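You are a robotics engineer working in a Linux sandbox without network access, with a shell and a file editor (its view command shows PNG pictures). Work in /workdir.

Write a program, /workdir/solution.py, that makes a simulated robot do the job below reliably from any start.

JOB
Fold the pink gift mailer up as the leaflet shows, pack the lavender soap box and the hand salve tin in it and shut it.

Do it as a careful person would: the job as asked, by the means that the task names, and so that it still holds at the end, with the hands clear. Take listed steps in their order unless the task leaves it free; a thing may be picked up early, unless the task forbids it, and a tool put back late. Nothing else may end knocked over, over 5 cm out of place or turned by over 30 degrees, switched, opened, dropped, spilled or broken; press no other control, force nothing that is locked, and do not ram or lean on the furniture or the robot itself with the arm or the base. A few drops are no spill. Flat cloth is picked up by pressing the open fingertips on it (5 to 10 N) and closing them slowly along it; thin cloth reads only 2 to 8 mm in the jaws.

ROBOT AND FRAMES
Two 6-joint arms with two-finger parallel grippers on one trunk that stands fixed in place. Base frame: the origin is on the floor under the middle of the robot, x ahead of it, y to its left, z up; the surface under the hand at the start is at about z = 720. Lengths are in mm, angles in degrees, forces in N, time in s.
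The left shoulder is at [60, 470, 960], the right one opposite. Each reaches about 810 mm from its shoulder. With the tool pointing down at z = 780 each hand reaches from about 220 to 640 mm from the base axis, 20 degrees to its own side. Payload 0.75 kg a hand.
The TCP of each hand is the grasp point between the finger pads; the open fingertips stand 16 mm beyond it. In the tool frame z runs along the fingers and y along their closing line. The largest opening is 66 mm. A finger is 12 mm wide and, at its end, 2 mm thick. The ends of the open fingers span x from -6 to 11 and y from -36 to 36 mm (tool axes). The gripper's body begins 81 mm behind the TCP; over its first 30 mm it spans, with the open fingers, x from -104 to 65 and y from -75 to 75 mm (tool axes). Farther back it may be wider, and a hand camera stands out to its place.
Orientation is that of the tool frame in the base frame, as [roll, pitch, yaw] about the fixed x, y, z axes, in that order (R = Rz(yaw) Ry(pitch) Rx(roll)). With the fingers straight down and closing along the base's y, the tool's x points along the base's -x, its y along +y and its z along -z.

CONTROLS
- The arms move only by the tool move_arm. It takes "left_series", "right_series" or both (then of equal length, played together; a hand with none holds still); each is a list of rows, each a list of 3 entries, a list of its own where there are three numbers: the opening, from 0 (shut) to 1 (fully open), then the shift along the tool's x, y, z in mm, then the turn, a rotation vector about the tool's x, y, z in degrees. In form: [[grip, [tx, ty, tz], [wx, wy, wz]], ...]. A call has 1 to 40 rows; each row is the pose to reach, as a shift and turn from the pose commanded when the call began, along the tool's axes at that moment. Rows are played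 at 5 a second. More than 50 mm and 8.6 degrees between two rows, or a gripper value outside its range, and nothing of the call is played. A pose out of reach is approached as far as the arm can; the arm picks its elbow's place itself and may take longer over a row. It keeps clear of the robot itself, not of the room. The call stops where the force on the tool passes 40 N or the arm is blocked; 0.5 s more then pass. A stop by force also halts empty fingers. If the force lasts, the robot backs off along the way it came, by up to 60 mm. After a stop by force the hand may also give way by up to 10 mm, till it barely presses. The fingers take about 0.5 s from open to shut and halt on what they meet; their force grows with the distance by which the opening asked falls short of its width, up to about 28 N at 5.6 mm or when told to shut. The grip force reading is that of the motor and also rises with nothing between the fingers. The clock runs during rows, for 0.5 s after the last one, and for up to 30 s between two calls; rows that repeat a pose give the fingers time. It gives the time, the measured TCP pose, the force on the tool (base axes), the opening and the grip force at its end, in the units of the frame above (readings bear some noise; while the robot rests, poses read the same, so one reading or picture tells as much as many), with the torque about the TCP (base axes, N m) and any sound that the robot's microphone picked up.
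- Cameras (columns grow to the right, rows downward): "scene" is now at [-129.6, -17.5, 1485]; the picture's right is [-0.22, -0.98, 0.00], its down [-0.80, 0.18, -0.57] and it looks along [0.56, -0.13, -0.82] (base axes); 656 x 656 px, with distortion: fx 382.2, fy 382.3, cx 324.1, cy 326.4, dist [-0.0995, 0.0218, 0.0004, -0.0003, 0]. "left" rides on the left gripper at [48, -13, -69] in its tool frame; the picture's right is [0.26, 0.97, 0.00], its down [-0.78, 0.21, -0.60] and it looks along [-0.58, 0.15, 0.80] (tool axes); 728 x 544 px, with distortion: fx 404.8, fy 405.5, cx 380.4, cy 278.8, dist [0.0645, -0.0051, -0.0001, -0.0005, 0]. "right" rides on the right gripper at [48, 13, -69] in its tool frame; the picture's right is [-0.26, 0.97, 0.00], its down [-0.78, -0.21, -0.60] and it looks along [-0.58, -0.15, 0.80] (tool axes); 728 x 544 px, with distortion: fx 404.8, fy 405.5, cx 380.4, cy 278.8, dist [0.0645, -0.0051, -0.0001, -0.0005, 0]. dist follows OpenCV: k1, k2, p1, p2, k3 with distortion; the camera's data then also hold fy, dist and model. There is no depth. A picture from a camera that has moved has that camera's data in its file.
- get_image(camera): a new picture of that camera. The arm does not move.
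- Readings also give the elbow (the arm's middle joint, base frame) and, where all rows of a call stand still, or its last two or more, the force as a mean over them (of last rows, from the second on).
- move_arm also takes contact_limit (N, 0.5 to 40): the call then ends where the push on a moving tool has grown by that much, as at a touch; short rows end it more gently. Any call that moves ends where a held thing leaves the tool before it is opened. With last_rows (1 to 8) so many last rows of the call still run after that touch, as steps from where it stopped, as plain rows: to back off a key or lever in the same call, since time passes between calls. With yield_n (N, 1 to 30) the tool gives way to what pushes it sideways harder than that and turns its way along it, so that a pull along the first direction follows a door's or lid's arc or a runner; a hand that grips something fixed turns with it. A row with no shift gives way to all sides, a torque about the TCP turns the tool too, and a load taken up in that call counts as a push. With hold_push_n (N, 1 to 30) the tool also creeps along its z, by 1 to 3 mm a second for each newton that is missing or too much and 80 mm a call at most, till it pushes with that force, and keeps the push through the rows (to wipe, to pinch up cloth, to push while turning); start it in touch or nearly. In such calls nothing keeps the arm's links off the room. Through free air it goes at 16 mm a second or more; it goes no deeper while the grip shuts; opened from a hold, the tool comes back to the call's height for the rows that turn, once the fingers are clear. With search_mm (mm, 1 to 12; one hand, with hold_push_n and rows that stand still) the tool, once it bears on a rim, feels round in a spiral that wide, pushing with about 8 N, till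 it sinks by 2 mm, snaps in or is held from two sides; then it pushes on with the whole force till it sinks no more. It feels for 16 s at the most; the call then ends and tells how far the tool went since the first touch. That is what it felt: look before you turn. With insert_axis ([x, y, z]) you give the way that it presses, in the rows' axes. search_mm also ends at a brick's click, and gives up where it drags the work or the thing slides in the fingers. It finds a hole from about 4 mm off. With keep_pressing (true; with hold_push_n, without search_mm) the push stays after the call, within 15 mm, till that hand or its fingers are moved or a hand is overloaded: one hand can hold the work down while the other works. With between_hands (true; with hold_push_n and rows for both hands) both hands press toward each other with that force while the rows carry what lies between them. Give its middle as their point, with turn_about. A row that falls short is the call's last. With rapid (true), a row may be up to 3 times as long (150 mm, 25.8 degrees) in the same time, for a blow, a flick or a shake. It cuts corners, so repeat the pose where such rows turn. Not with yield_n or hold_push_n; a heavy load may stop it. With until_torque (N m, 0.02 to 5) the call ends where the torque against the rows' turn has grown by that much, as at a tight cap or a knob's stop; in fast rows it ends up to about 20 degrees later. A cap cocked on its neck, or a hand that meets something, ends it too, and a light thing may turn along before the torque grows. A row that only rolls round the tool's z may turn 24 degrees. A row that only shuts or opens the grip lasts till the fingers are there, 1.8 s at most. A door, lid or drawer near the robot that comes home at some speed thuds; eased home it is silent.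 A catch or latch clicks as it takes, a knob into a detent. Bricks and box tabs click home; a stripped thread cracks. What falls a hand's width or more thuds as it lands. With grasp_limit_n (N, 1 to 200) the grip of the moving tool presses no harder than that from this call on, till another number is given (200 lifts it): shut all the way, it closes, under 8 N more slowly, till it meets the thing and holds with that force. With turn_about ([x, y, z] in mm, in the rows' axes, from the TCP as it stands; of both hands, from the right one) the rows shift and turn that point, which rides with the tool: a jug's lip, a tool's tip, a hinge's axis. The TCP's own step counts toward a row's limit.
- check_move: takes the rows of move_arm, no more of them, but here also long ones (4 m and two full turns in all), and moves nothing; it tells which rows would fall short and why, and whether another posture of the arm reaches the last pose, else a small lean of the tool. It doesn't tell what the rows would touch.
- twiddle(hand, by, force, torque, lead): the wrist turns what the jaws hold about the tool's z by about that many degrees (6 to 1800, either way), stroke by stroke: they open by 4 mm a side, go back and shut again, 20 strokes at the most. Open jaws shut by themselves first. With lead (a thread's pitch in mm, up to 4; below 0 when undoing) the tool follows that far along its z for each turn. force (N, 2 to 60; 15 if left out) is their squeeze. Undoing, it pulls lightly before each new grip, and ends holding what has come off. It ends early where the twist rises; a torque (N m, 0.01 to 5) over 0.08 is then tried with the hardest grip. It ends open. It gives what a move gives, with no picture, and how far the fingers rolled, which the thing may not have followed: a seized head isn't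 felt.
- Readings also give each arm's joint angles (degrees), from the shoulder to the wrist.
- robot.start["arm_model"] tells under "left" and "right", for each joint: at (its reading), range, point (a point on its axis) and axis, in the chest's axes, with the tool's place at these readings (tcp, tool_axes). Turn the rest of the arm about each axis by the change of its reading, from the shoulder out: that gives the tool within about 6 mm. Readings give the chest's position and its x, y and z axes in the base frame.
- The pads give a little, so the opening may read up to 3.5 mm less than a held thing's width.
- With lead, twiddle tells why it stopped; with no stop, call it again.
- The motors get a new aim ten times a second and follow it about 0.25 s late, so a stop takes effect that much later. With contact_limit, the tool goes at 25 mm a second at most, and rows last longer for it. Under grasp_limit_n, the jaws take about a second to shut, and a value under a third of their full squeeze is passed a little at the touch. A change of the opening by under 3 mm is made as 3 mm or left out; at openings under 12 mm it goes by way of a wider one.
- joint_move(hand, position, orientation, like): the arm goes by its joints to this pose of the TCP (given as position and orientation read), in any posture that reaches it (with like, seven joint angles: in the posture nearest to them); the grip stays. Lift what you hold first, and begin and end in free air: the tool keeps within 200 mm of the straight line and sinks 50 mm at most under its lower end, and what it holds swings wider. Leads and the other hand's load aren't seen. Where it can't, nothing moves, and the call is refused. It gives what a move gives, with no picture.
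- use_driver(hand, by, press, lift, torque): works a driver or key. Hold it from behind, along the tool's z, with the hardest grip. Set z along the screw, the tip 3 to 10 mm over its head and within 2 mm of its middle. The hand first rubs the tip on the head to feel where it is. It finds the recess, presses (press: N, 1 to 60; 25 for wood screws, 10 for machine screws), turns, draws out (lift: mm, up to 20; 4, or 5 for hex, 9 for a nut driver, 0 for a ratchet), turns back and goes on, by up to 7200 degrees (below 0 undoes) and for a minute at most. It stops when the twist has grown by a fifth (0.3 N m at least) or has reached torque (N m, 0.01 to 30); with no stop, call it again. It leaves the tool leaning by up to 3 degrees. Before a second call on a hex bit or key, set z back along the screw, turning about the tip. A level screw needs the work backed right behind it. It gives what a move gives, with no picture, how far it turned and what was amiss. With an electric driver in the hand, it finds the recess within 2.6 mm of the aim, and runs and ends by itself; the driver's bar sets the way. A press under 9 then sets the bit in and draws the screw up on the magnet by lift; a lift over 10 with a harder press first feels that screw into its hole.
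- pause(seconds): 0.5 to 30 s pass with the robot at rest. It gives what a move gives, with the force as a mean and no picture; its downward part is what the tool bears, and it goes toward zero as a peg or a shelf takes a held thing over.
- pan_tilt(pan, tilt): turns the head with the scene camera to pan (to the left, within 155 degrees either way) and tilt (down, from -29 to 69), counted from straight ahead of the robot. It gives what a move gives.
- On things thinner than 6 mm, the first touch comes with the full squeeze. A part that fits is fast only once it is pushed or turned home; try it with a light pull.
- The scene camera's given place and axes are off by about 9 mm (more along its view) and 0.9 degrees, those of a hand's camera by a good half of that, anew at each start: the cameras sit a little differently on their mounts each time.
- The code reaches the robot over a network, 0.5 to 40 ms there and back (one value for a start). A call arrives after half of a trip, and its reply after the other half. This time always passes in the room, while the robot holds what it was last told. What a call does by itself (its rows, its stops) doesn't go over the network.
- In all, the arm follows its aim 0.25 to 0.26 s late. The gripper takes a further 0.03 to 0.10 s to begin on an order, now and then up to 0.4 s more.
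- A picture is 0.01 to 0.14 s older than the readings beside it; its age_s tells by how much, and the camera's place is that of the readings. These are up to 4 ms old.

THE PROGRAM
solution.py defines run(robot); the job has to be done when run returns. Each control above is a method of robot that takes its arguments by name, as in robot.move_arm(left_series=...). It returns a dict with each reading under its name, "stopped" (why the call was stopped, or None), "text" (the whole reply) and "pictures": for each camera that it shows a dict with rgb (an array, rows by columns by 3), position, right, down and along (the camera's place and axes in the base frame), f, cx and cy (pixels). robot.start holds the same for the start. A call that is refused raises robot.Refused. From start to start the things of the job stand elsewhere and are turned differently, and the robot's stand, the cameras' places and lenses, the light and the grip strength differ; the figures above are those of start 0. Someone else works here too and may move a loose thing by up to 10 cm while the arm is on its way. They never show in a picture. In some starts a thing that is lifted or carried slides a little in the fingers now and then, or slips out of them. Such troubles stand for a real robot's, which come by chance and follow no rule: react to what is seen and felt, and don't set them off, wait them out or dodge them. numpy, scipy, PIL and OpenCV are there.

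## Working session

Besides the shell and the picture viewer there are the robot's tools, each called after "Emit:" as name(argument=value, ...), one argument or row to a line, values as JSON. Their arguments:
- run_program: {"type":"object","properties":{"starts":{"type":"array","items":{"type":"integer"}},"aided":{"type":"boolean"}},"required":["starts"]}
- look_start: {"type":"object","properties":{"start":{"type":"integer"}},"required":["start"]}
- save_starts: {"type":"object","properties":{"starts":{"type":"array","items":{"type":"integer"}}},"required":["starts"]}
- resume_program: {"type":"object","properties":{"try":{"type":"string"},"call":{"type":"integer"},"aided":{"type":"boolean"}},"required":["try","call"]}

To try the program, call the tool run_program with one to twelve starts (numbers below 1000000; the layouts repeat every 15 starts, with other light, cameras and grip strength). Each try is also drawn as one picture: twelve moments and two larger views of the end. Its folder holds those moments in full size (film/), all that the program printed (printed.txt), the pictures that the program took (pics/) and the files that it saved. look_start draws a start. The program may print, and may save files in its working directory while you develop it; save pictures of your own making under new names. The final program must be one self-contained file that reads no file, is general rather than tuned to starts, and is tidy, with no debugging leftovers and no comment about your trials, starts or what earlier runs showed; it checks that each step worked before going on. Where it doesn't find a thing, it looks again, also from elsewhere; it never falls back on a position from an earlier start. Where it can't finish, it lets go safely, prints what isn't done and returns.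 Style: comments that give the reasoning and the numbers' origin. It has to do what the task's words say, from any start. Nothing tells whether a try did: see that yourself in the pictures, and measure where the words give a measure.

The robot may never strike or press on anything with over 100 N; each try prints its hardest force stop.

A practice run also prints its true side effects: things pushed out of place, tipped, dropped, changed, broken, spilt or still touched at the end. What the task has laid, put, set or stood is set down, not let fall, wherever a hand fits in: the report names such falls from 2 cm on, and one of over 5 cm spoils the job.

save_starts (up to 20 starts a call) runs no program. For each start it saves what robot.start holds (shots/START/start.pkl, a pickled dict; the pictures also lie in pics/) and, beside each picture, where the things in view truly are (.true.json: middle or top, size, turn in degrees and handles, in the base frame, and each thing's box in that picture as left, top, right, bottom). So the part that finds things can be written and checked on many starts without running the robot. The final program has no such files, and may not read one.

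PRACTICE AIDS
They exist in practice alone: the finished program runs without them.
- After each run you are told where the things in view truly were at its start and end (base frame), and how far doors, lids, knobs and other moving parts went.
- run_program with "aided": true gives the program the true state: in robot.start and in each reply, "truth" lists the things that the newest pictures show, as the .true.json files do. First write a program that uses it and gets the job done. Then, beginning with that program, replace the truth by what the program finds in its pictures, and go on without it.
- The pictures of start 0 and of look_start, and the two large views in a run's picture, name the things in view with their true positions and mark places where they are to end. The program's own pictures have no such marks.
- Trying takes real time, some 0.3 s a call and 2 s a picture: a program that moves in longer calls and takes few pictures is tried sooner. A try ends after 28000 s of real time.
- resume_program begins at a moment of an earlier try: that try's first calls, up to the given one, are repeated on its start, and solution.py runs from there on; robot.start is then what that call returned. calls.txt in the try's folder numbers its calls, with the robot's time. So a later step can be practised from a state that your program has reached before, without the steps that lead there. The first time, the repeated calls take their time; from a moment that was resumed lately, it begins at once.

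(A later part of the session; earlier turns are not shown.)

Emit:
resume_program(
  try="runs/057_start5",
  call=251,
  aided=true,
)

```text
start 5: the program ran to its end; ended at 629 s after 20 calls; force stops 0; side effects: none; picture: runs/058_start5/film.png
truly, at the start (base frame, mm): pink gift mailer middle [302.0, -43.0, 721.0], turned -125.0 degrees; lavender soap box middle [311.0, -372.0, 733.0], turned -88.0 degrees; pink gift mailer inside top [306.0, -45.0, 723.0], turned -125.0 degrees; hand salve tin middle [404.0, -375.0, 732.0], turned -92.0 degrees; pink gift mailer left outer wall middle [374.0, 59.0, 721.0], turned to -0.0 degrees (shut 90.0, open 0.0); pink gift mailer back wall middle [376.0, -95.0, 721.0], turned to -0.0 degrees (shut 90.0, open 0.0); pink gift mailer left back ear middle [442.0, 1.0, 721.0], turned to 0.0 degrees (shut 90.0, open 0.0); pink gift mailer left wall top middle [394.0, 88.0, 721.0], turned to 0.0 degrees (shut 90.0, open 0.0); pink gift mailer front wall middle [229.0, 9.0, 721.0], turned to 0.0 degrees (shut 90.0, open 0.0); pink gift mailer left front ear middle [296.0, 103.0, 721.0], turned to -0.0 degrees (shut 90.0, open 0.0); pink gift mailer left inner wall middle [414.0, 116.0, 721.0], turned to 0.0 degrees (shut 90.0, open 0.0); pink gift mailer left lid wing middle [510.0, -61.0, 721.0], turned to 0.0 degrees (shut 90.0, open 0.0); pink gift mailer lid middle [449.0, -146.0, 721.0], turned to -0.0 degrees (shut 90.0, open 0.0); pink gift mailer right outer wall middle [230.0, -145.0, 721.0], turned to -0.0 degrees (shut 90.0, open 0.0); pink gift mailer right back ear middle [308.0, -189.0, 721.0], turned to 0.0 degrees (shut 90.0, open 0.0); outer shower door middle [168.0, -645.0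, 944.0], slid to 0.0 (shut 0.0, open 580.0)
truly, at the end (base frame, mm): pink gift mailer middle [411.0, 18.0, 721.0], turned -98.0 degrees; lavender soap box middle [412.0, 56.0, 732.0], turned -9.0 degrees; pink gift mailer right wall top middle [399.0, -71.0, 784.0], turned to 92.7 degrees (shut 90.0, open 0.0); pink gift mailer right lid wing middle [397.0, -58.0, 795.0], turned to 103.1 degrees (shut 90.0, open 0.0); pink gift mailer left lid wing middle [417.0, 95.0, 795.0], turned to 102.5 degrees (shut 90.0, open 0.0); pink gift mailer left wall top middle [423.0, 107.0, 784.0], turned to 92.5 degrees (shut 90.0, open 0.0); pink gift mailer right outer wall middle [398.0, -75.0, 753.0], turned to 89.6 degrees (shut 90.0, open 0.0); pink gift mailer right inner wall middle [399.0, -68.0, 753.0], turned to 86.7 degrees (shut 90.0, open 0.0); pink gift mailer left outer wall middle [423.0, 111.0, 753.0], turned to 89.6 degrees (shut 90.0, open 0.0); pink gift mailer right front ear middle [366.0, -67.0, 752.0], turned to 89.5 degrees (shut 90.0, open 0.0); pink gift mailer left inner wall middle [422.0, 104.0, 753.0], turned to 86.8 degrees (shut 90.0, open 0.0); pink gift mailer tuck flap middle [363.0, 25.0, 818.0], turned to 103.9 degrees (shut 90.0, open 0.0); pink gift mailer lid middle [419.0, 17.0, 815.0], turned to 57.3 degrees (shut 90.0, open 0.0); pink gift mailer front wall middle [352.0, 26.0, 753.0], turned to 89.4 degrees (shut 90.0, open 0.0); pink gift mailer back wall middle [469.0, 10.0, 753.0], turned to 91.2 degrees (shut 90.0, open 0.0); bamboo gift tray middle [356.0, -374.0, 725.0], turned -92.0 degrees
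truly, parts that move: pink gift mailer left outer wall turns from 90 (shut) to 0 (open) degrees: -0 at the start, -0 to 89.6 on the way, 89.6 at the end; pink gift mailer back wall turns from 90 (shut) to 0 (open) degrees: -0 at the start, -0 to 91.2 on the way, 91.2 at the end; pink gift mailer left back ear turns from 90 (shut) to 0 (open) degrees: 0 at the start, 0 to 0 on the way, 0 at the end; pink gift mailer left wall top turns from 90 (shut) to 0 (open) degrees: 0 at the start, 0 to 92.6 on the way, 92.5 at the end; pink gift mailer front wall turns from 90 (shut) to 0 (open) degrees: 0 at the start, 0 to 90.4 on the way, 89.4 at the end; pink gift mailer left front ear turns from 90 (shut) to 0 (open) degrees: -0 at the start, -0 to -0 on the way, -0 at the end; pink gift mailer left inner wall turns from 90 (shut) to 0 (open) degrees: 0 at the start, 0 to 86.8 on the way, 86.8 at the end; pink gift mailer left lid wing turns from 90 (shut) to 0 (open) degrees: 0 at the start, -2.7 to 172 on the way, 102.5 at the end
   press left h -0.2 slant -0.5 -> -0.7 F [-1.1 -0.1 12.2]
[257] lid 54: F=90 B=91 lid=47 tuck=104 rO=90 rT=93 rI=87 lO=90 lT=92 lI=87 rW=103 lW=103 | off [ 1.9 -3.8] -2.3 | r miss [-1 2 2] F [-2 4 1] w 0 f-/lid:-0 | l miss [ 1 2 -0] F [ 0 -1 11] w 0 f+/left outer:1 f-/left outer:1 f+/left top:-0 f-/left top:-0
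[258] before: lid=45 | off [ 3. -8.9] -3.5 | r miss [-2 1 2] F [-2 2 0] w 0 f-/lid:-0 | l miss [-2 -1 0] F [-3 -1 2] w 0
[259] pushed: lid=47 tuck=115 | off [ 3.3 -5.1] -6.8 | r miss [-2 1 2] F [-1 4 0] w 0 f+/lid:0 f-/lid:0 | l miss [ 2 -4 -0] F [-3 -4 3] w 0 f+/tuck:0 f-/tuck:1
[260] in: lid=68 | off [ 3.4 -1.5] -9.3 | r miss [-3 -2 -3] F [-1 -0 5] w 0 f+/lid:1 f-/lid:1 | l miss [-2 4 -0] F [-0 1 1] w 0 f+/tuck:1 f-/tuck:-0
[262] lid 88: lid=88 tuck=103 | off [ 3.4 -1.5] -9.3 | r miss [-3 -3 -3] F [-1 -0 5] w 0 f+/lid:-0 f-/lid:-0
MARK lid88 call 262 t 602.1
[263] press 4: lid=92 tuck=101 | off [ 4.4 -2.3] -9.3 | r miss [-2 -4 -5] F [ 1 -1 6] w 0 f+/lid:-0 f-/lid:-0
[264] press 8: | off [ 4.4 -2.3] -9.3 | r miss [-2 -4 -5] F [ 1 -1 7] w 0 f+/lid:-0 f-/lid:-0
[266] free: lid=57 tuck=104 | off [ 4.2 -2.3] -9.4 | r miss [-3 -2 -3] F [-1 1 -3] w 0
{'tuck': 103.9, 'left wing': 102.5, 'right wing': 103.1, 'lid': 57.3}
{'tuck': 103.9, 'left wing': 102.5, 'right wing': 103.1, 'lid': 57.3}
MARK shut call 271 t 617.8
```

```bash
cd /workdir && ls && ls src dev && wc -l src/*.py dev/*.py && cat src/a_geom.py src/b_arm.py
```

```text
dev
pics
runs
shots
solution.py
src
start0
dev:
avg.pkl
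base.py
build.py
bundle.py
calfit.py
dry.py
e1.py
e10.py
e11.py
e12.py
e13.py
e14.py
e15.py
e16.py
e17.py
e18.py
e19.py
e2.py
e20.py
e21.py
e22.py
e23.py
e24.py
e25.py
e26.py
e3.py
e4.py
e5.py
e6.py
e7.py
e8.py
e9.py
errmodel.py
geo.py
harness.py
kin.py
lib.py
mont.py
rollbase.py
t1.py
vis0.py

src:
a_geom.py
b_arm.py
c_vision.py
d_calib.py
e_job.py
f_fold.py
g_pack.py
    52 src/a_geom.py
   254 src/b_arm.py
   228 src/c_vision.py
    57 src/d_calib.py
    39 src/e_job.py
   342 src/f_fold.py
   113 src/g_pack.py
    53 dev/base.py
    14 dev/build.py
   111 dev/bundle.py
    22 dev/calfit.py
    53 dev/dry.py
    25 dev/e1.py
     2 dev/e10.py
    23 dev/e11.py
    30 dev/e12.py
    15 dev/e13.py
    11 dev/e14.py
     5 dev/e15.py
    42 dev/e16.py
    52 dev/e17.py
    33 dev/e18.py
     7 dev/e19.py
    12 dev/e2.py
    44 dev/e20.py
    33 dev/e21.py
    15 dev/e22.py
     3 dev/e23.py
     3 dev/e24.py
     7 dev/e25.py
     8 dev/e26.py
    19 dev/e3.py
    20 dev/e4.py
     2 dev/e5.py
    20 dev/e6.py
    13 dev/e7.py
    25 dev/e8.py
     3 dev/e9.py
    31 dev/errmodel.py
    51 dev/geo.py
    71 dev/harness.py
    28 dev/kin.py
    38 dev/lib.py
    15 dev/mont.py
    14 dev/rollbase.py
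     8 dev/t1.py
    15 dev/vis0.py
  2081 total
import re

import cv2
import numpy as np
from scipy.ndimage import map_coordinates
from scipy.optimize import least_squares
from scipy.spatial.transform import Rotation

# ---------------------------------------------------------------- geometry

X, Y, Z = np.eye(3)


def vec(*xs):
    return np.array(xs, float)


def unit(v):
    return np.asarray(v, float) / np.linalg.norm(v)


def sin(a):
    return np.sin(np.radians(a))


def cos(a):
    return np.cos(np.radians(a))


def rot(v):
    """Rotation matrix of a rotation vector in degrees."""
    return cv2.Rodrigues(np.radians(np.asarray(v, float)))[0]


def rotvec(R):
    return Rotation.from_matrix(R).as_rotvec(degrees=True)


def aim(z, y):
    """Tool frame with the fingers along z, closing as nearly along y as can be."""
    z = unit(z)
    y = unit(y - z * np.dot(y, z))
    return np.column_stack([np.cross(y, z), y, z])


DOWN = aim(-Z, Y)


class Failed(Exception):
    """A step of the job could not be done."""


# ---------------------------------------------------------------- the arms

# Link lengths and joint ranges are those of robot.start["arm_model"].
UPPER = vec(60, 0, 300)
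FOREARM = 300.0
HAND = 199.8
RANGE = np.array([[-175, 175], [-104, 70], [2, 178], [-175, 175], [-105, 126], [-175, 175]], float)
FLANGE = np.array([[0, 0, 1], [0, 1, 0], [-1, 0, 0]], float)
# Friction leaves each joint this far (degrees) behind its aim, whichever way it last moved: so much
# when it bears nothing, and so much more for each N m.
BAND = vec(0.27, 0.1, 0.09, 0.22, 0.13, 0.42)
BAND_LOADED = vec(0, 0.097, 0.155, 0.15, 0.18, 0)
# Degrees by which each joint sags for each N m of the arm's own weight.
SAG = vec(0, 0.165, 0.155, 0.6, 0.6, 0)
# Degrees by which each joint gives for each N m that a push on the fingers puts on it.
GIVE = vec(1.2, 0.24, 0.26, 1.5, 1.3, 1.5)
OPENING = 66.0
# Middle of the fingers' ends in the tool frame.
TIP = vec(2.5, 0, 16)


class Arm:
    """Kinematics of one arm, with the errors of its readings that calibration finds."""

    def __init__(self, name, reading):
        self.name = name
        self.side = 1.0 if name == "left" else -1.0
        self.shoulder = vec(60, 470 * self.side, 960)
        # Errors: joint zeros (6), shift (3) and lean (2) of the stand, shift and turn of the camera (6).
        self.errors = np.zeros(17)
        self.grip = 1.0
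        self.way = np.zeros(6)
        self.push = np.zeros(3)
        self.bearing = np.zeros(3)
        self.read(reading)
        self.command = self.nominal(self.q)
        self.goal = self.pose()
        picture = reading["pictures"][name]
        p, R = self.command
        self.mount = R.T @ (picture["position"] - p), R.T @ axes_of(picture)

    def read(self, reading):
        # The pose is given more finely than the joint angles, so they are worked back from it.
        near = np.array(reading[self.name + "_joint angles"], float)[[0, 1, 3, 4, 5, 6]]
        R = Rotation.from_euler("xyz", reading[self.name + "_orientation"], degrees=True).as_matrix()
        q = self.solve(np.array(reading[self.name + "_position"], float), R, near)
        self.q = near if q is None else q
        self.width = reading[self.name + "_gripper_width"]
        self.force = np.array(reading[self.name + "_wrist_force"], float)

    def nominal(self, q):
        s = self.side
        upper = rot(-s * q[0] * Z) @ rot(q[1] * Y)
        fore = upper @ rot((q[2] - 90) * Y)
        hand = fore @ rot(-s * q[3] * X) @ rot(q[4] * Y) @ rot(-s * q[5] * X)
        return self.shoulder + upper @ UPPER + fore[:, 0] * FOREARM + hand[:, 0] * HAND, hand @ FLANGE

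    def solve(self, p, R, near):
        """Joint angles for a pose as read (elbow up), or None where it is out of reach.

        near: joint angles to keep close to, or the sign that the wrist's bend shall have."""
        s = self.side
        d = p - HAND * R[:, 2] - self.shoulder
        far, upper = np.linalg.norm(d), np.linalg.norm(UPPER)
        if far >= upper + FOREARM:
            return None
        crook = np.degrees(np.arctan2(UPPER[0], UPPER[2]))
        at_shoulder = np.degrees(np.arccos((upper**2 + far**2 - FOREARM**2) / (2 * upper * far)))
        at_elbow = np.degrees(np.arccos((upper**2 + FOREARM**2 - far**2) / (2 * upper * FOREARM)))
        q0 = -s * np.degrees(np.arctan2(d[1], d[0]))
        q1 = 90 - np.degrees(np.arcsin(d[2] / far)) - at_shoulder - crook
        q2 = 180 + crook - at_elbow
        M = (rot(-s * q0 * Z) @ rot((q1 + q2 - 90) * Y)).T @ R @ FLANGE.T
        a, b, c = np.degrees([np.arctan2(M[1, 0], -M[2, 0]), np.arccos(np.clip(M[0, 0], -1, 1)),
                              np.arctan2(M[0, 1], M[0, 2])])
        both = [vec(q0, q1, q2, -s * a, b, -s * c),
                vec(q0, q1, q2, -s * a % 360 - 180, -b, -s * c % 360 - 180)]
        if np.isscalar(near):
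            return both[int(near < 0)]
        return min(both, key=lambda q: np.abs(q - near).sum())

    def pose(self, q=None, errors=None):
        """Where the fingertips' middle truly is, and the tool's axes."""
        e = self.errors if errors is None else errors
        p, R = self.nominal((self.q if q is None else q) + e[:6])
        lean = rot([e[9], e[10], 0])
        return self.shoulder + e[6:9] + lean @ (p + R @ TIP - self.shoulder), lean @ R

    def joints(self, tip, R, near):
        """The joint readings at which the fingertips truly are at this pose, or None."""
        e = self.errors
        back = rot([e[9], e[10], 0]).T
        q = self.solve(self.shoulder + back @ (tip - R @ TIP - self.shoulder - e[6:9]), back @ R, near)
        if q is None:
            return None
        q = q - e[:6]
        # An elbow under 20 degrees is all but stretched, and the friction offset could put it out of reach.
        inside = (q > RANGE[:, 0] + 1.5).all() and (q < RANGE[:, 1] - 1.5).all() and q[2] > 20
        return q if inside else None

    def camera(self, q=None, errors=None):
        e = self.errors if errors is None else errors
        tip, R = self.pose(q, e)
        return tip + R @ (self.mount[0] + e[11:14] - TIP), R @ rot(e[14:17]) @ self.mount[1]

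    def torques(self, q, push):
        """Torques on the joints (N m): from the arm's weight, and from a force that pushes the fingertips."""
        s = self.side
        upper = rot(-s * q[0] * Z) @ rot(q[1] * Y)
        fore = upper @ rot((q[2] - 90) * Y)
        p, R = self.nominal(q)
        elbow, wrist = self.shoulder + upper @ UPPER, p - HAND * R[:, 2]
        pivots = np.array([self.shoulder, self.shoulder, elbow, wrist, wrist, wrist])
        axes = np.array([-s * Z, upper[:, 1], upper[:, 1], -s * fore[:, 0], (fore @ rot(-s * q[3] * X))[:, 1],
                         -s * R[:, 2]])

        def of(force, at, joints):
            return 1e-3 * (np.cross(at - pivots, force) * axes).sum(1) * (np.arange(6) < joints)

        # Masses of the maker's links: upper arm, forearm, wrist and gripper.
        weight = (of(-7.75 * Z, 0.3 * self.shoulder + 0.7 * elbow, 2) + of(-7.16 * Z, 0.37 * elbow + 0.63 * wrist, 3)
                  + of(-1.13 * Z, wrist + 45 * R[:, 2], 5) + of(-5.89 * Z, p + R @ vec(-12, 0, -100), 6))
        return weight, of(push, p + R @ (TIP + self.bearing), 6)

    def lead(self, q, force):
        """How far the aim must lie from q for the arm to come to rest at q, pressing with this force."""
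        weight, push = self.torques(q, -force)
        return self.way * (BAND + BAND_LOADED * np.abs(weight + push)) - SAG * weight - GIVE * push

    def row(self, q, grip):
        p0, R0 = self.command
        p, R = self.nominal(q)
        return [float(np.clip(grip, 0, 1)), (R0.T @ (p - p0)).tolist(), rotvec(R0.T @ R).tolist()]

    def aims(self, path):
        """Joint aims for a path of true poses, each led by the friction band."""
        near = self.joints(*self.goal, self.q)
        near = self.q if near is None else near
        out = []
        for tip, R, grip, force in path:
            q = self.joints(tip, R, near)
            if q is None:
                raise Failed(f"the {self.name} hand cannot reach {np.round(tip)}")
            # The lead changes sides over 0.25 degrees of travel, so that a joint that stands is left alone.
            self.way = np.clip(self.way + (q - near) / 0.125, -1, 1)
            out.append((q + self.lead(q, force), grip))
            near = q
        return out


def between(a, b, n):
    """n poses on the straight way from pose a to pose b, b being the last."""
    turn = rotvec(a[1].T @ b[1])
    return [(a[0] + (b[0] - a[0]) * k / n, a[1] @ rot(turn * k / n)) for k in range(1, n + 1)]


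def rows_for(a, b, step, turn):
    return max(1, int(np.ceil(max(np.linalg.norm(b[0] - a[0]) / step,
                                  np.linalg.norm(rotvec(a[1].T @ b[1])) / turn))))


class Hands:
    """Moves both arms along paths of true fingertip poses."""

    def __init__(self, robot):
        self.robot = robot
        self.left, self.right = self.arms = Arm("left", robot.start), Arm("right", robot.start)
        self.reply = robot.start

    def take(self, reply):
        self.reply = reply
        for arm in self.arms:
            arm.read(reply)

    def set_joints(self, arm, q):
        """Joint move: it can bend the wrist the other way, and it fixes the commanded pose, which is never told."""
        p, R = arm.nominal(q)
        self.take(self.robot.joint_move(hand=arm.name, position=p.tolist(), like=np.insert(q, 2, 0).tolist(),
                                        orientation=Rotation.from_matrix(R).as_euler("xyz", degrees=True).tolist()))
        arm.aimed, arm.command = q, (p, R)

    def send(self, aims, **options):
        """Plays joint aims (with the grip) for one or both arms; steps too long for a row are split."""
        last = {arm: arm.aimed for arm in aims}
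        rows = {arm: [] for arm in aims}
        for k in range(max(len(a) for a in aims.values())):
            now = {arm: a[min(k, len(a) - 1)] for arm, a in aims.items()}
            n = max(rows_for(arm.nominal(last[arm]), arm.nominal(q), 47, 8.2) for arm, (q, _) in now.items())
            for arm, (q, grip) in now.items():
                rows[arm] += [(last[arm] + (q - last[arm]) * i / n, grip) for i in range(1, n + 1)]
                last[arm] = q
        done = 0
        while done < len(rows[arm]):
            series = {arm.name + "_series": [arm.row(*r) for r in a[done:done + 40]] for arm, a in rows.items()}
            self.take(self.robot.move_arm(**series, **options))
            why = self.reply["stopped"]
            row = re.search(r"row (\d+)", why or "")
            done = min(done + (int(row[1]) if row else 40), len(rows[arm]))
            short = [arm for arm in aims if f"{arm.name} hand out of reach" in self.reply["text"]]
            # Card that slides out from between the fingers counts as a lost hold, but is no reason to stop.
            failed = short or why and "left the tool" not in why
            for arm, a in rows.items():
                arm.aimed, arm.grip = a[done - 1]
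                arm.command = arm.nominal(arm.aimed)
            # A stop leaves the commanded pose unknown by a centimetre or so, so it is set anew.
            for arm in aims if why or short else ():
                if failed:
                    self.set_joints(arm, arm.q + arm.lead(arm.q, np.zeros(3)))
                    arm.goal, arm.push = arm.pose(), np.zeros(3)
                else:
                    self.set_joints(arm, arm.aimed)
            if failed:
                raise Failed("a move was stopped: " + (why or "out of reach"))

    def play(self, paths, **options):
        """paths: for each arm a list of (tip, axes, grip), one a row."""
        aims = {arm: arm.aims(path) for arm, path in paths.items()}
        for arm, path in paths.items():
            arm.goal, arm.push = path[-1][:2], path[-1][3]
        self.send(aims, **options)

    def path(self, arm, stops, step=35.0, turn=7.0):
        """Rows through stops (tip, axes, grip, force to press with); None keeps what went before."""
        out, pose, grip, push = [], arm.goal, arm.grip, arm.push
        for stop in stops:
            tip, R, g, f = (tuple(stop) + (None,) * 4)[:4]
            to = (pose[0] if tip is None else np.asarray(tip, float), pose[1] if R is None else R)
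            f = push if f is None else f * np.ones(3)
            n = max(rows_for(pose, to, step, turn), int(np.linalg.norm(f - push) / 5))
            if g is not None and abs(g - grip) > 0.05:
                n = max(n, 3)
            grip = grip if g is None else g
            out += [(p, A, grip, push + (f - push) * (k + 1) / n) for k, (p, A) in enumerate(between(pose, to, n))]
            pose, push = to, f
        return out

    def go(self, arm, *stops, step=35.0, turn=7.0, **options):
        self.play({arm: self.path(arm, stops, step, turn)}, **options)

    def both(self, left, right, step=35.0, turn=7.0):
        self.play({arm: self.path(arm, stops, step, turn) for arm, stops in zip(self.arms, (left, right))})

    def swing(self, arm, tip, R, grip=None):
        """Rows to a pose by way of the joints, which never leaves their ranges."""
        start = arm.joints(*arm.goal, arm.q)
        start = arm.q if start is None else start
        end = arm.joints(tip, R, np.sign(start[4]))
        if end is None:
            raise Failed(f"the {arm.name} hand cannot reach {np.round(tip)}")
        n = int(np.abs(end - start).max() / 7) + 1
        return [(*arm.pose(start + (end - start) * k / n), arm.grip if grip is None else grip, np.zeros(3))
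                for k in range(1, n + 1)]
```

```bash
cd /workdir && cat src/f_fold.py
```

```text
WORK = (402.0, 15.0, -90.0)


def spring(angle, length):
    """Torque (N mm) of a crease of this length while it is folded to this angle."""
    return 0.0138 * length * min(angle, 12 + 0.44 * (angle - 12))


class Folder(Job):
    def tool(self, toward_wrist, closing, camera):
        """Tool frame from directions in the mailer's frame; the camera comes on the side given."""
        m = self.mailer
        R = aim(-m.way(*toward_wrist), m.way(*closing))
        return R if R[:, 0] @ m.way(*camera) > 0 else R @ rot(180 * Z)

    def reach(self, arm, tip, R, grip, off):
        """Rows that swing the hand to tip + off, then go straight on to tip."""
        rows = self.swing(arm, tip + off, R, grip)
        return rows + [(p, A, grip, np.zeros(3)) for p, A in between(rows[-1], (tip, R), rows_for(rows[-1], (tip, R), 25, 7))]

    def press(self, arm, u, v, R, grip=0.0, force=17.0, above=60, w=CARD):
        """Hold the mailer down with the fingertips at (u, v)."""
        spot = self.mailer.at(u, v, w + sink(R, grip))
        self.play({arm: self.reach(arm, spot + 6 * Z, R, grip, above * Z)})
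        self.go(arm, (spot,), (None, None, None, -6 * Z), step=3)
        tip, A = arm.pose()
        if grip:
            # Both fingertips are to bear alike, so a slant of the line between them is taken out.
            R = rot(np.degrees(A[2, 1]) * unit(np.cross(Z, A[:, 1]))) @ R
        self.go(arm, (vec(*spot[:2], tip[2]), R, None, -force * Z), step=3)
        print(f"   press {arm.name} h {tip[2] - spot[2]:.1f} slant {66 * A[2, 1]:.1f} -> {66 * arm.pose()[1][2, 1]:.1f} F {arm.force}")

    def let_go(self, arm, *stops):
        self.go(arm, (None, None, None, 0), (arm.goal[0] + 10 * Z,), *stops)

    def drag(self, x, y, yaw):
        """Slide the mailer to this place under the fingertips of both hands."""
        m = self.mailer
        spots = {arm: (-130 * arm.side, 0) for arm in self.arms}
        tools = {arm: attitude(arm, 25, np.interp(m.at(*spots[arm])[0], (220, 330), (30, 5)), 0) for arm in self.arms}
        def tip(arm, m, lift=0.0):
            return m.at(*spots[arm], CARD + sink(tools[arm], 0) + lift)
        self.play({arm: self.reach(arm, tip(arm, m, 6), tools[arm], 0.0, vec(0, 50 * arm.side, 80)) for arm in self.arms})
        self.both(*[[(tip(arm, m),), (None, None, None, -7 * Z)] for arm in self.arms], step=3)
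        landed = {arm: m.R.T @ (arm.pose()[0] - m.at(0, 0)) for arm in self.arms}
        spots = {arm: landed[arm][:2] for arm in self.arms}
        for _ in range(2):
            n = int(max(np.hypot(x - m.x, y - m.y) / 6, abs(yaw - m.yaw) / 3)) + 1
            steps = [Mailer(m.x + (x - m.x) * k / n, m.y + (y - m.y) * k / n, m.yaw + (yaw - m.yaw) * k / n)
                     for k in range(n + 1)]
            self.play({arm: [(tip(arm, b), tools[arm], 0.0, -7 * Z + 2.5 * unit(tip(arm, b) - tip(arm, a)))
                             for a, b in zip(steps, steps[1:])] for arm in self.arms})
            left, right = (arm.pose()[0] for arm in self.arms)
            d, e = right - left, landed[self.right] - landed[self.left]
            turned = np.degrees(np.arctan2(d[1], d[0]) - np.arctan2(e[1], e[0]))
            m = Mailer(*(left + right - rot(turned * Z) @ sum(landed.values()))[:2] / 2, turned, m.folds)
            print("drag", m.x, m.y, m.yaw, self.left.force, self.right.force)
            if np.hypot(x - m.x, y - m.y) < 3 and abs(yaw - m.yaw) < 1.5:
                break
        self.mailer = m
        self.both(*[[(tip(arm, m), None, None, 0), (tip(arm, m, 10),), (tip(arm, m, 80) + 50 * arm.side * Y,)]
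                    for arm in self.arms])

    def nail(self, out, lean, camera, opening=OPENING, aside=(0, 0)):
        """Tool frame that leans out over an edge, and the way from the outer finger's inner corner to the tips' middle."""
        o = vec(*out, 0)
        R = self.tool(o * sin(lean) + Z * cos(lean) + vec(*aside, 0), o * cos(lean) - Z * sin(lean), camera)
        return R, -np.sign(R[:, 1] @ self.mailer.way(*o)) * R[:, 1] * opening / 2

    def turn(self, arm, edge, out, radius, camera, top, lean=15.0, opening=OPENING, length=58.0):
        """Fold a started panel over with the flat inside of a finger."""
        m = self.mailer
        o = m.way(*out, 0)
        hinge = m.at(*edge, CARD / 2) - radius * o
        def at(a, radial=0.0):
            tilt = np.interp(a, (90, 150), (lean, 25))
            gap = np.interp(a, (60, 100), (opening, min(opening, 32)))
            R, nail = self.nail(out, tilt, camera, gap)
            ray, normal = o * cos(a) + Z * sin(a), Z * cos(a) - o * sin(a)
            depth = np.interp(a, (9, 45, 75), (7.5, 8, 15))
            along = o * sin(tilt) + Z * cos(tilt) if a < 90 - tilt else ray
            tip = hinge + radius * ray - CARD / 2 * normal - depth * along + nail
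            return tip, R, gap / OPENING, spring(a, length) / (radius - depth) * normal - radial * ray
        foot = m.at(*edge, 1.5) + self.nail(out, lean, camera, opening)[1]
        self.go(arm, (foot + 4 * o,), (foot - 2 * o, None, None, -3 * o), (), step=5)
        self.go(arm, *[at(a, np.interp(a, (20, 45), (2.5, 0))) for a in (12, 15, 20, 25, *np.arange(32, top, 8), top)], step=10)
        return at

    def hold_flap(self, arm):
        """Hold the mailer by the flat side wall on this hand's side; open fingers keep it from turning."""
        s = -arm.side
        self.press(arm, 153 * s, 0, self.tool((0.68 * s, 0, 0.73), (0, 1, 0), (s, 0, -1)), 1.0, 20)

    def bend_wrist(self, arm, tip, R, sign):
        q = arm.joints(tip, R, sign)
        if q is None:
            raise Failed(f"the {arm.name} hand cannot reach {np.round(tip)}")
        self.set_joints(arm, q)
        arm.goal = tip, R

    def raise_back(self):
        m, arm, other = self.mailer, self.right, self.left
        self.nip(arm, (144.9, 86), (1, 0), (0, -1, 0), 30, (0, -0.12))
        self.go(arm, (arm.goal[0] + vec(0, -120, 120),))
        self.press(other, -20, 40, self.tool((-0.6, -0.1, 0.8), (0, 1, 0), (-1, 0, -1)))
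        self.update()
        m = self.mailer
        def grasp(m, wall, under=0.0, back=0.0, ear=None):
            ear = np.interp(wall, (12, 100, 155), (50, 0, -55)) if ear is None else ear
            R, t = m.folded({"back": wall, "right back ear": ear}).frame("right back ear")
            d = vec(cos(30), sin(30), 0)
            return t + R @ (vec(112, 90, CARD / 2 + under) + back * d), aim(-R @ d, R @ Z)
        R = grasp(m, 12)[1]
        lower = -np.sign(R[2, 1]) * R[:, 1] * 0.5 * OPENING / 2
        low = m.at(112, 90, 3.5)
        d = m.way(cos(15), sin(15), 0)
        start = low + 45 * d - lower
        self.bend_wrist(arm, start + vec(-30, -90, 140), R, -1)
        self.play({arm: self.reach(arm, start + 5 * Z, R, 0.5, 50 * Z)})
        self.go(arm, (start,), (start - 15 * d, None, None, -2 * d), (start - 22 * d + 4 * Z,), step=4)
        T(self, "under", arm, expect={"right back ear": 20})
        self.go(arm, (low - lower + 5 * Z, None, None, 0), step=6)
        T(self, "in", arm, expect={"right back ear": 45})
        self.go(arm, (grasp(m, 4, 8)[0], None, 0.3), (*grasp(m, 12), 0.0), (None, None, 0.0), step=4)
        T(self, "pinched", arm, other, expect={"right back ear": 50, "back": 12})
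        self.let_go(other, (other.goal[0] + m.way(-0.5, 0, 1) * 40,))
        self.hold_flap(other)
        self.go(arm, *[grasp(m, a) for a in range(20, 101, 10)], step=8)
        to = Mailer(*WORK)
        self.go(other, (None, None, None, -5 * Z))
        spot, R = m.R.T @ (other.goal[0] - m.at(0, 0)), m.R.T @ other.goal[1]
        steps = m.toward(to, 6)
        self.both([(b.at(*spot), b.R @ R, None, -5 * Z + 3 * X) for b in steps], [grasp(b, 100) for b in steps])
        self.go(other, (other.pose()[0], None, None, 0), (None, None, None, -15 * Z))
        self.mailer = to
        self.update()
        m = self.mailer
        T(self, f"carried {m.x:.0f} {m.y:.0f} {m.yaw:.0f}", arm, other, expect={"back": 100})
        self.go(arm, *[grasp(m, a) for a in (110, 120, 130, 140, 150, 155)], step=6)
        T(self, "rolled", arm, pic=True, expect={"back": 155, "right back ear": -55})
        for f in (8, 15, 22, 22):
            self.go(arm, (None, None, None, -f * Z), (), (), ())
            T(self, f"pressed {f}", arm, expect={"back": 155, "right back ear": -55})
        self.go(arm, (None, None, None, 0), *[grasp(m, a) for a in range(140, 99, -10)], grasp(m, 86, ear=5), step=10)
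        self.go(arm, (None, None, 0.5), grasp(m, 86, 0, 60, 5))
        self.go(arm, (arm.goal[0] + vec(0, -60, 100),))
        self.bend_wrist(arm, *self.home(arm)[:2], 1)
        self.update()
        T(self, "released", arm, pic=True, expect={"back": 85})

    def raise_front(self):
        arm, other, m = self.right, self.left, self.mailer
        self.nip(arm, (30, -121.9), (0, -1), (-1, 0, 0), 32)
        R, nail = self.nail((0, -1), 12, (-1, 0, 0))
        self.go(arm, (m.at(-40, -127, 22) + nail, R), (m.at(-40, -127, 12) + nail, R))
        push = self.turn(arm, (-40, -121.9), (0, -1), 62.8, (-1, 0, 0), 60, 12, length=180)
        T(self, "60", arm, other, expect={"front": 60})
        self.go(arm, *[push(a) for a in (*range(68, 140, 8), 143)], step=10)
        T(self, "143", arm, expect={"front": 143})
        for f in (12, 20, 24, 24):
            self.go(arm, (push(152)[0], None, None, -f * Z), (), (), ())
            T(self, f"pressed {f}", arm, expect={"front": 152})
        self.go(arm, *[(*push(a)[:3], 0) for a in (145, 130, 110, 90, 72)], (m.at(-30, -68, 100),), step=15)
        self.go(arm, (m.at(120, -60, 130),), (m.at(220, -30, 130),))
        self.update()
        T(self, "front", arm, other, pic=True, expect={"front": 87})

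    def poke(self, R, panel, u, v, folds, force=0.0, gap=0.0):
        """The stop at which the shut fingertips touch a panel's outer face at (u, v) when it is folded so."""
        A, t = self.mailer.folded(folds).frame(panel)
        n = A[:, 2]
        return t + A @ vec(u, v, 0) - n * (6 * abs(n @ R[:, 0]) + 2 * abs(n @ R[:, 1]) + gap), R, 0.0, force * n

    def fold_ear(self, arm, wall, top=155):
        s, e = -arm.side, 1 if wall == "back" else -1
        ear = f"{arm.name} {wall} ear"
        def at(a, r, h, force=1.0):
            k = np.interp(a, (45, 135), (0, 1))
            b = k * (28 if e > 0 else -17)
            R = self.tool((s * cos(b), -sin(b), 1), (s * sin(b), cos(b), -0.45 * k * (e > 0)), (-s, 0, 1))
            tip, *rest = self.poke(R, ear, s * (89.75 + r), e * 77, {ear: a}, force * spring(max(a, 0), 58) / r)
            return vec(*tip[:2], TABLE + h), *rest
        out = self.mailer.way(s, 0, 0)
        start, R = at(0, 47, 14)[:2]
        start = start + self.mailer.way(0, e, 0) * 32
        self.play({arm: self.reach(arm, start + 25 * out + 15 * Z, R, 0.0, 25 * Z)})
        sweep = [at(a, np.interp(a, (0, 45, 90, top), (47, 43, 35, 42)), 14)
                 for a in (*range(0, top, 15), top)]
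        self.go(arm, (start,), *sweep[:4], step=12)
        T(self, "45", arm, expect={ear: 45})
        self.go(arm, *sweep[4:8], step=12)
        T(self, "105", arm, expect={ear: 105})
        self.go(arm, *sweep[8:], step=12)
        T(self, ear, arm, expect={ear: top}, pic=True)
        back = [at(a, r, 14, 0) for a, r in ((135, 43), (115, 45), (95, 47), (75, 48))]
        self.go(arm, *back, (back[-1][0] + 20 * out,), (back[-1][0] + 55 * out + 20 * Z,), step=15)
        self.mailer = self.mailer.folded({ear: 80})
        self.update()
        T(self, "left", arm, expect={ear: 80})

    def fold_ears(self):
        for arm, other in (self.right, self.left), (self.left, self.right):
            if arm is self.left:
                self.hold_flap(other)
            self.update()
            self.fold_ear(arm, "back")
            self.fold_ear(arm, "front")
            self.let_go(other, (other.goal[0] + self.mailer.way(-other.side, 0, 1) * 70,))
        self.update()
        T(self, "ears")

    def nip(self, arm, edge, out, camera, tilt=34, aside=(0, 0)):
        """Start a flat panel's crease: one fingertip stands behind the crease, the other squeezes the cut edge."""
        m = self.mailer
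        o = m.way(*out, 0)
        heel = m.at(*edge, CARD + 6 * np.hypot(*aside)) - OPENING * o
        def at(lean, off=0.0, up=0.0):
            R, nail = self.nail(out, lean, camera, aside=aside)
            return heel - nail + off * o + up * Z, R
        tip, R = at(4.5, 5, 8)
        self.play({arm: self.reach(arm, tip, R, 1.0, 50 * Z)})
        # At 4.5 degrees the outer fingertip hangs 5.2 mm below the inner one, which so clears the card.
        self.go(arm, at(4.5, 5, 2.2), (*at(4.5, -1, 2.2), None, -1.5 * o), (), step=3)
        arm.bearing = R.T @ (heel - at(4.5)[0])
        self.go(arm, at(2.2, -1), (None, None, None, -15 * Z - 0.5 * o), step=3)
        self.go(arm, (None, None, 0.0), (), (), at(1.6, -1), (), (), grasp_limit_n=6.5)
        T(self, "nipped", arm)
        self.go(arm, *[at(a, -1) for a in (1, 0.3, -0.5, -2, -4, *np.arange(-8, -tilt, -6), -tilt)])
        T(self, "tilted", arm)
        self.go(arm, (None, None, 1.0), (None, None, None, 0), at(-tilt, 5, 8), at(0, 7, 25), grasp_limit_n=200)
        arm.bearing = np.zeros(3)

    def hold_floor(self, arm):
        s = -arm.side
        self.press(arm, 10 * s, -14, self.tool((0.48 * s, -0.07, 0.87), (0, 1, 0), (-s, 0, 1)), above=90)

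    def straddle(self, arm, opening=24.0):
        s = -arm.side
        return self.mailer.at(89.8 * s, -12, 38), self.tool((0, -sin(18), cos(18)), (1, 0, 0), (0, -1, 0)), opening / OPENING

    def hold_wall(self, arm):
        tip, R, grip = self.straddle(arm)
        self.play({arm: self.reach(arm, tip, R, grip, 55 * Z)})
        self.go(arm, (None, None, 0.0), (), ())
        self.update()
        m, to = self.mailer, Mailer(*WORK, self.mailer.folds)
        turn = to.R @ m.R.T
        self.go(arm, (to.at(0, 0) + turn @ (arm.goal[0] - m.at(0, 0)), turn @ arm.goal[1]), (None, None, None, -5 * Z), step=10, turn=3)
        self.mailer = to

    def square_walls(self, arm):
        s, m = -arm.side, self.mailer
        R = self.tool((0.9 * s, 0.35, 1), (-0.35 * s, 0.9, 0), (-s, 0, 1))
        self.play({arm: self.reach(arm, m.at(100 * s, 108, 105), R, 0.0, m.way(s, 0, 0.3) * 75)})
        self.go(arm, (m.at(100 * s, 56, 105),), (m.at(100 * s, 95, 105),), (m.at(175 * s, 85, 120),), step=15)
        R = self.tool((0.9 * s, -0.4, 1), (0.4 * s, 0.9, 0), (-s, 0, 1))
        self.go(arm, (m.at(150 * s, -90, 75), R), (m.at(70 * s, -85, 48),))
        self.go(arm, (m.at(70 * s, -63.5, 48), None, None, 0.5 * m.way(0, 1, 0)), (), (m.at(70 * s, -80, 48), None, None, 0),
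                (m.at(150 * s, -80, 80),), step=12)

    def raise_side(self, arm, other):
        s, m, name = -arm.side, self.mailer, arm.name
        def at(u, w, lean, opening=0.0, force=(0, 0)):
            """The inner fingertip at (u, w)."""
            closing = vec(s * cos(lean), 0, -sin(lean))
            front = np.interp(lean, (0, 20, 38, 45), (17, 13, 4, 0)) if opening else 0
            R = self.tool((s * sin(lean) * cos(front), -sin(front), cos(lean) * cos(front)), closing, (0, -1, 0))
            return (m.at(s * u, -15, w) + m.way(*closing) * opening / 2, R, opening / OPENING,
                    m.R @ vec(s * force[0], 0, force[1]))
        def arc(a, r, *rest):
            return at(93.2 + r * cos(a), r * sin(a), *rest)
        def curl(angle, r, lean, lift=0.0):
            u, w = 86.6 - r * sin(angle) - 1.35 * cos(angle), 66 - r * cos(angle)
            return at(u, w, lean, (95 - u) / cos(lean), (0, lift))
        self.play({arm: self.reach(arm, *at(232, 8, 45)[:3], 40 * Z)})
        self.go(arm, at(230, 2, 45), at(220, 2, 45, 0, (-2.5, 0)), at(218, 10, 45, 0, (-2.5, 0.4)), at(213, 22, 48, 0, (-2, 0.4)), step=4)
        T(self, "under", arm, expect={f"{name} inner": 20, f"{name} outer": 7})
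        self.go(arm, *[arc(a, r, 50, opening, (-1, 0.4)) for a, r, opening in
                       ((20, 118, 0), (32, 115, 0), (45, 112, 0), (60, 110, 0), (75, 108, 10), (88, 104, 25))], step=10)
        T(self, "up", arm, other, expect={f"{name} inner": 17, f"{name} top": 10, f"{name} outer": 80})
        self.go(arm, at(78, 95, 55, 40), at(68, 84, 56, 48), at(62, 72, 54, 56), step=6)
        T(self, "over", arm, other, expect={f"{name} inner": 45, f"{name} top": 35, f"{name} outer": 88})
        self.go(arm, curl(75, 28, 48), curl(60, 32, 38), step=5)
        T(self, "curl 60", arm, other, expect={f"{name} inner": 60, f"{name} top": 60, f"{name} outer": 88}, pic=True)
        self.go(other, (None, None, 0.35 if arm is self.left else None, 0), (other.goal[0] + 80 * Z,),
                (other.goal[0] + m.way(-s, 0, 0.8) * 180,))
        mark(self, name + "60")
        for g in (45, 40, 22), (32, 48, 8), (22, 50, 0):
            self.go(arm, curl(*g), step=5, turn=5)
            T(self, f"curl {g[0]}", arm, expect={f"{name} outer": 90, f"{name} inner": 105 - g[0], f"{name} top": 75})
        mark(self, name + "22")
        self.go(arm, curl(14, 46, 0), curl(7, 42, 0), curl(0, 38, 0), step=3)
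        T(self, "curl 0", arm, expect={f"{name} outer": 90, f"{name} inner": 110, f"{name} top": 70})
        self.go(arm, (None, None, 0.0), (), ())
        T(self, "squeezed", arm)
        self.go(arm, (), (), (), grasp_limit_n=7)
        self.go(arm, (None, None, None, -10 * Z), (curl(0, 46, 0)[0],), (), step=4)
        T(self, "slid", arm)
        self.go(arm, (None, None, None, 0), (None, None, 0.3), (), (arm.goal[0] + 70 * Z,), grasp_limit_n=200)
        T(self, "rolled", arm)
        self.seat_wall(arm)

    def seat_wall(self, arm):
        s = -arm.side
        self.update()
        m = self.mailer
        R = self.tool((0.1 * s, -0.34, 1), (1, 0, 0), (0, -1, 0))
        self.go(arm, (m.at(87 * s, -5, 85), R, 0.0))
        self.go(arm, (m.at(87 * s, -5, 68),), (None, None, None, -18 * Z), (), (), step=5)
        T(self, "seated", arm)
        self.let_go(arm, (arm.goal[0] + 50 * Z,))

    def roll_wall(self, arm, other):
        s, m = -arm.side, self.mailer
        if arm is self.right:
            self.hold_flap(other)
        else:
            self.hold_wall(other)
        self.update()
        m = self.mailer
        self.nip(arm, (224.1 * s, -8), (s, 0), (0, 1, 0), 30)
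        self.go(arm, (arm.goal[0] + m.way(s, 0, 1) * 80,))
        if arm is self.right:
            self.let_go(other, (other.goal[0] + m.way(-0.3 * s, 0, 1) * 100, None, 0.0))
            self.hold_floor(other)
        self.update()
        T(self, "held", other)
        self.square_walls(arm)
        mark(self, arm.name + "sq")
        self.raise_side(arm, other)

    def update(self):
        self.scene()
        if self.robot.truth:
            self.mailer = true_mailer(self)


def sink(R, grip):
    """How far the lowest corner of the fingers' ends lies below their middle."""
    return 6 * abs(R[2, 0]) + (grip * OPENING / 2 + 2) * abs(R[2, 1])
```

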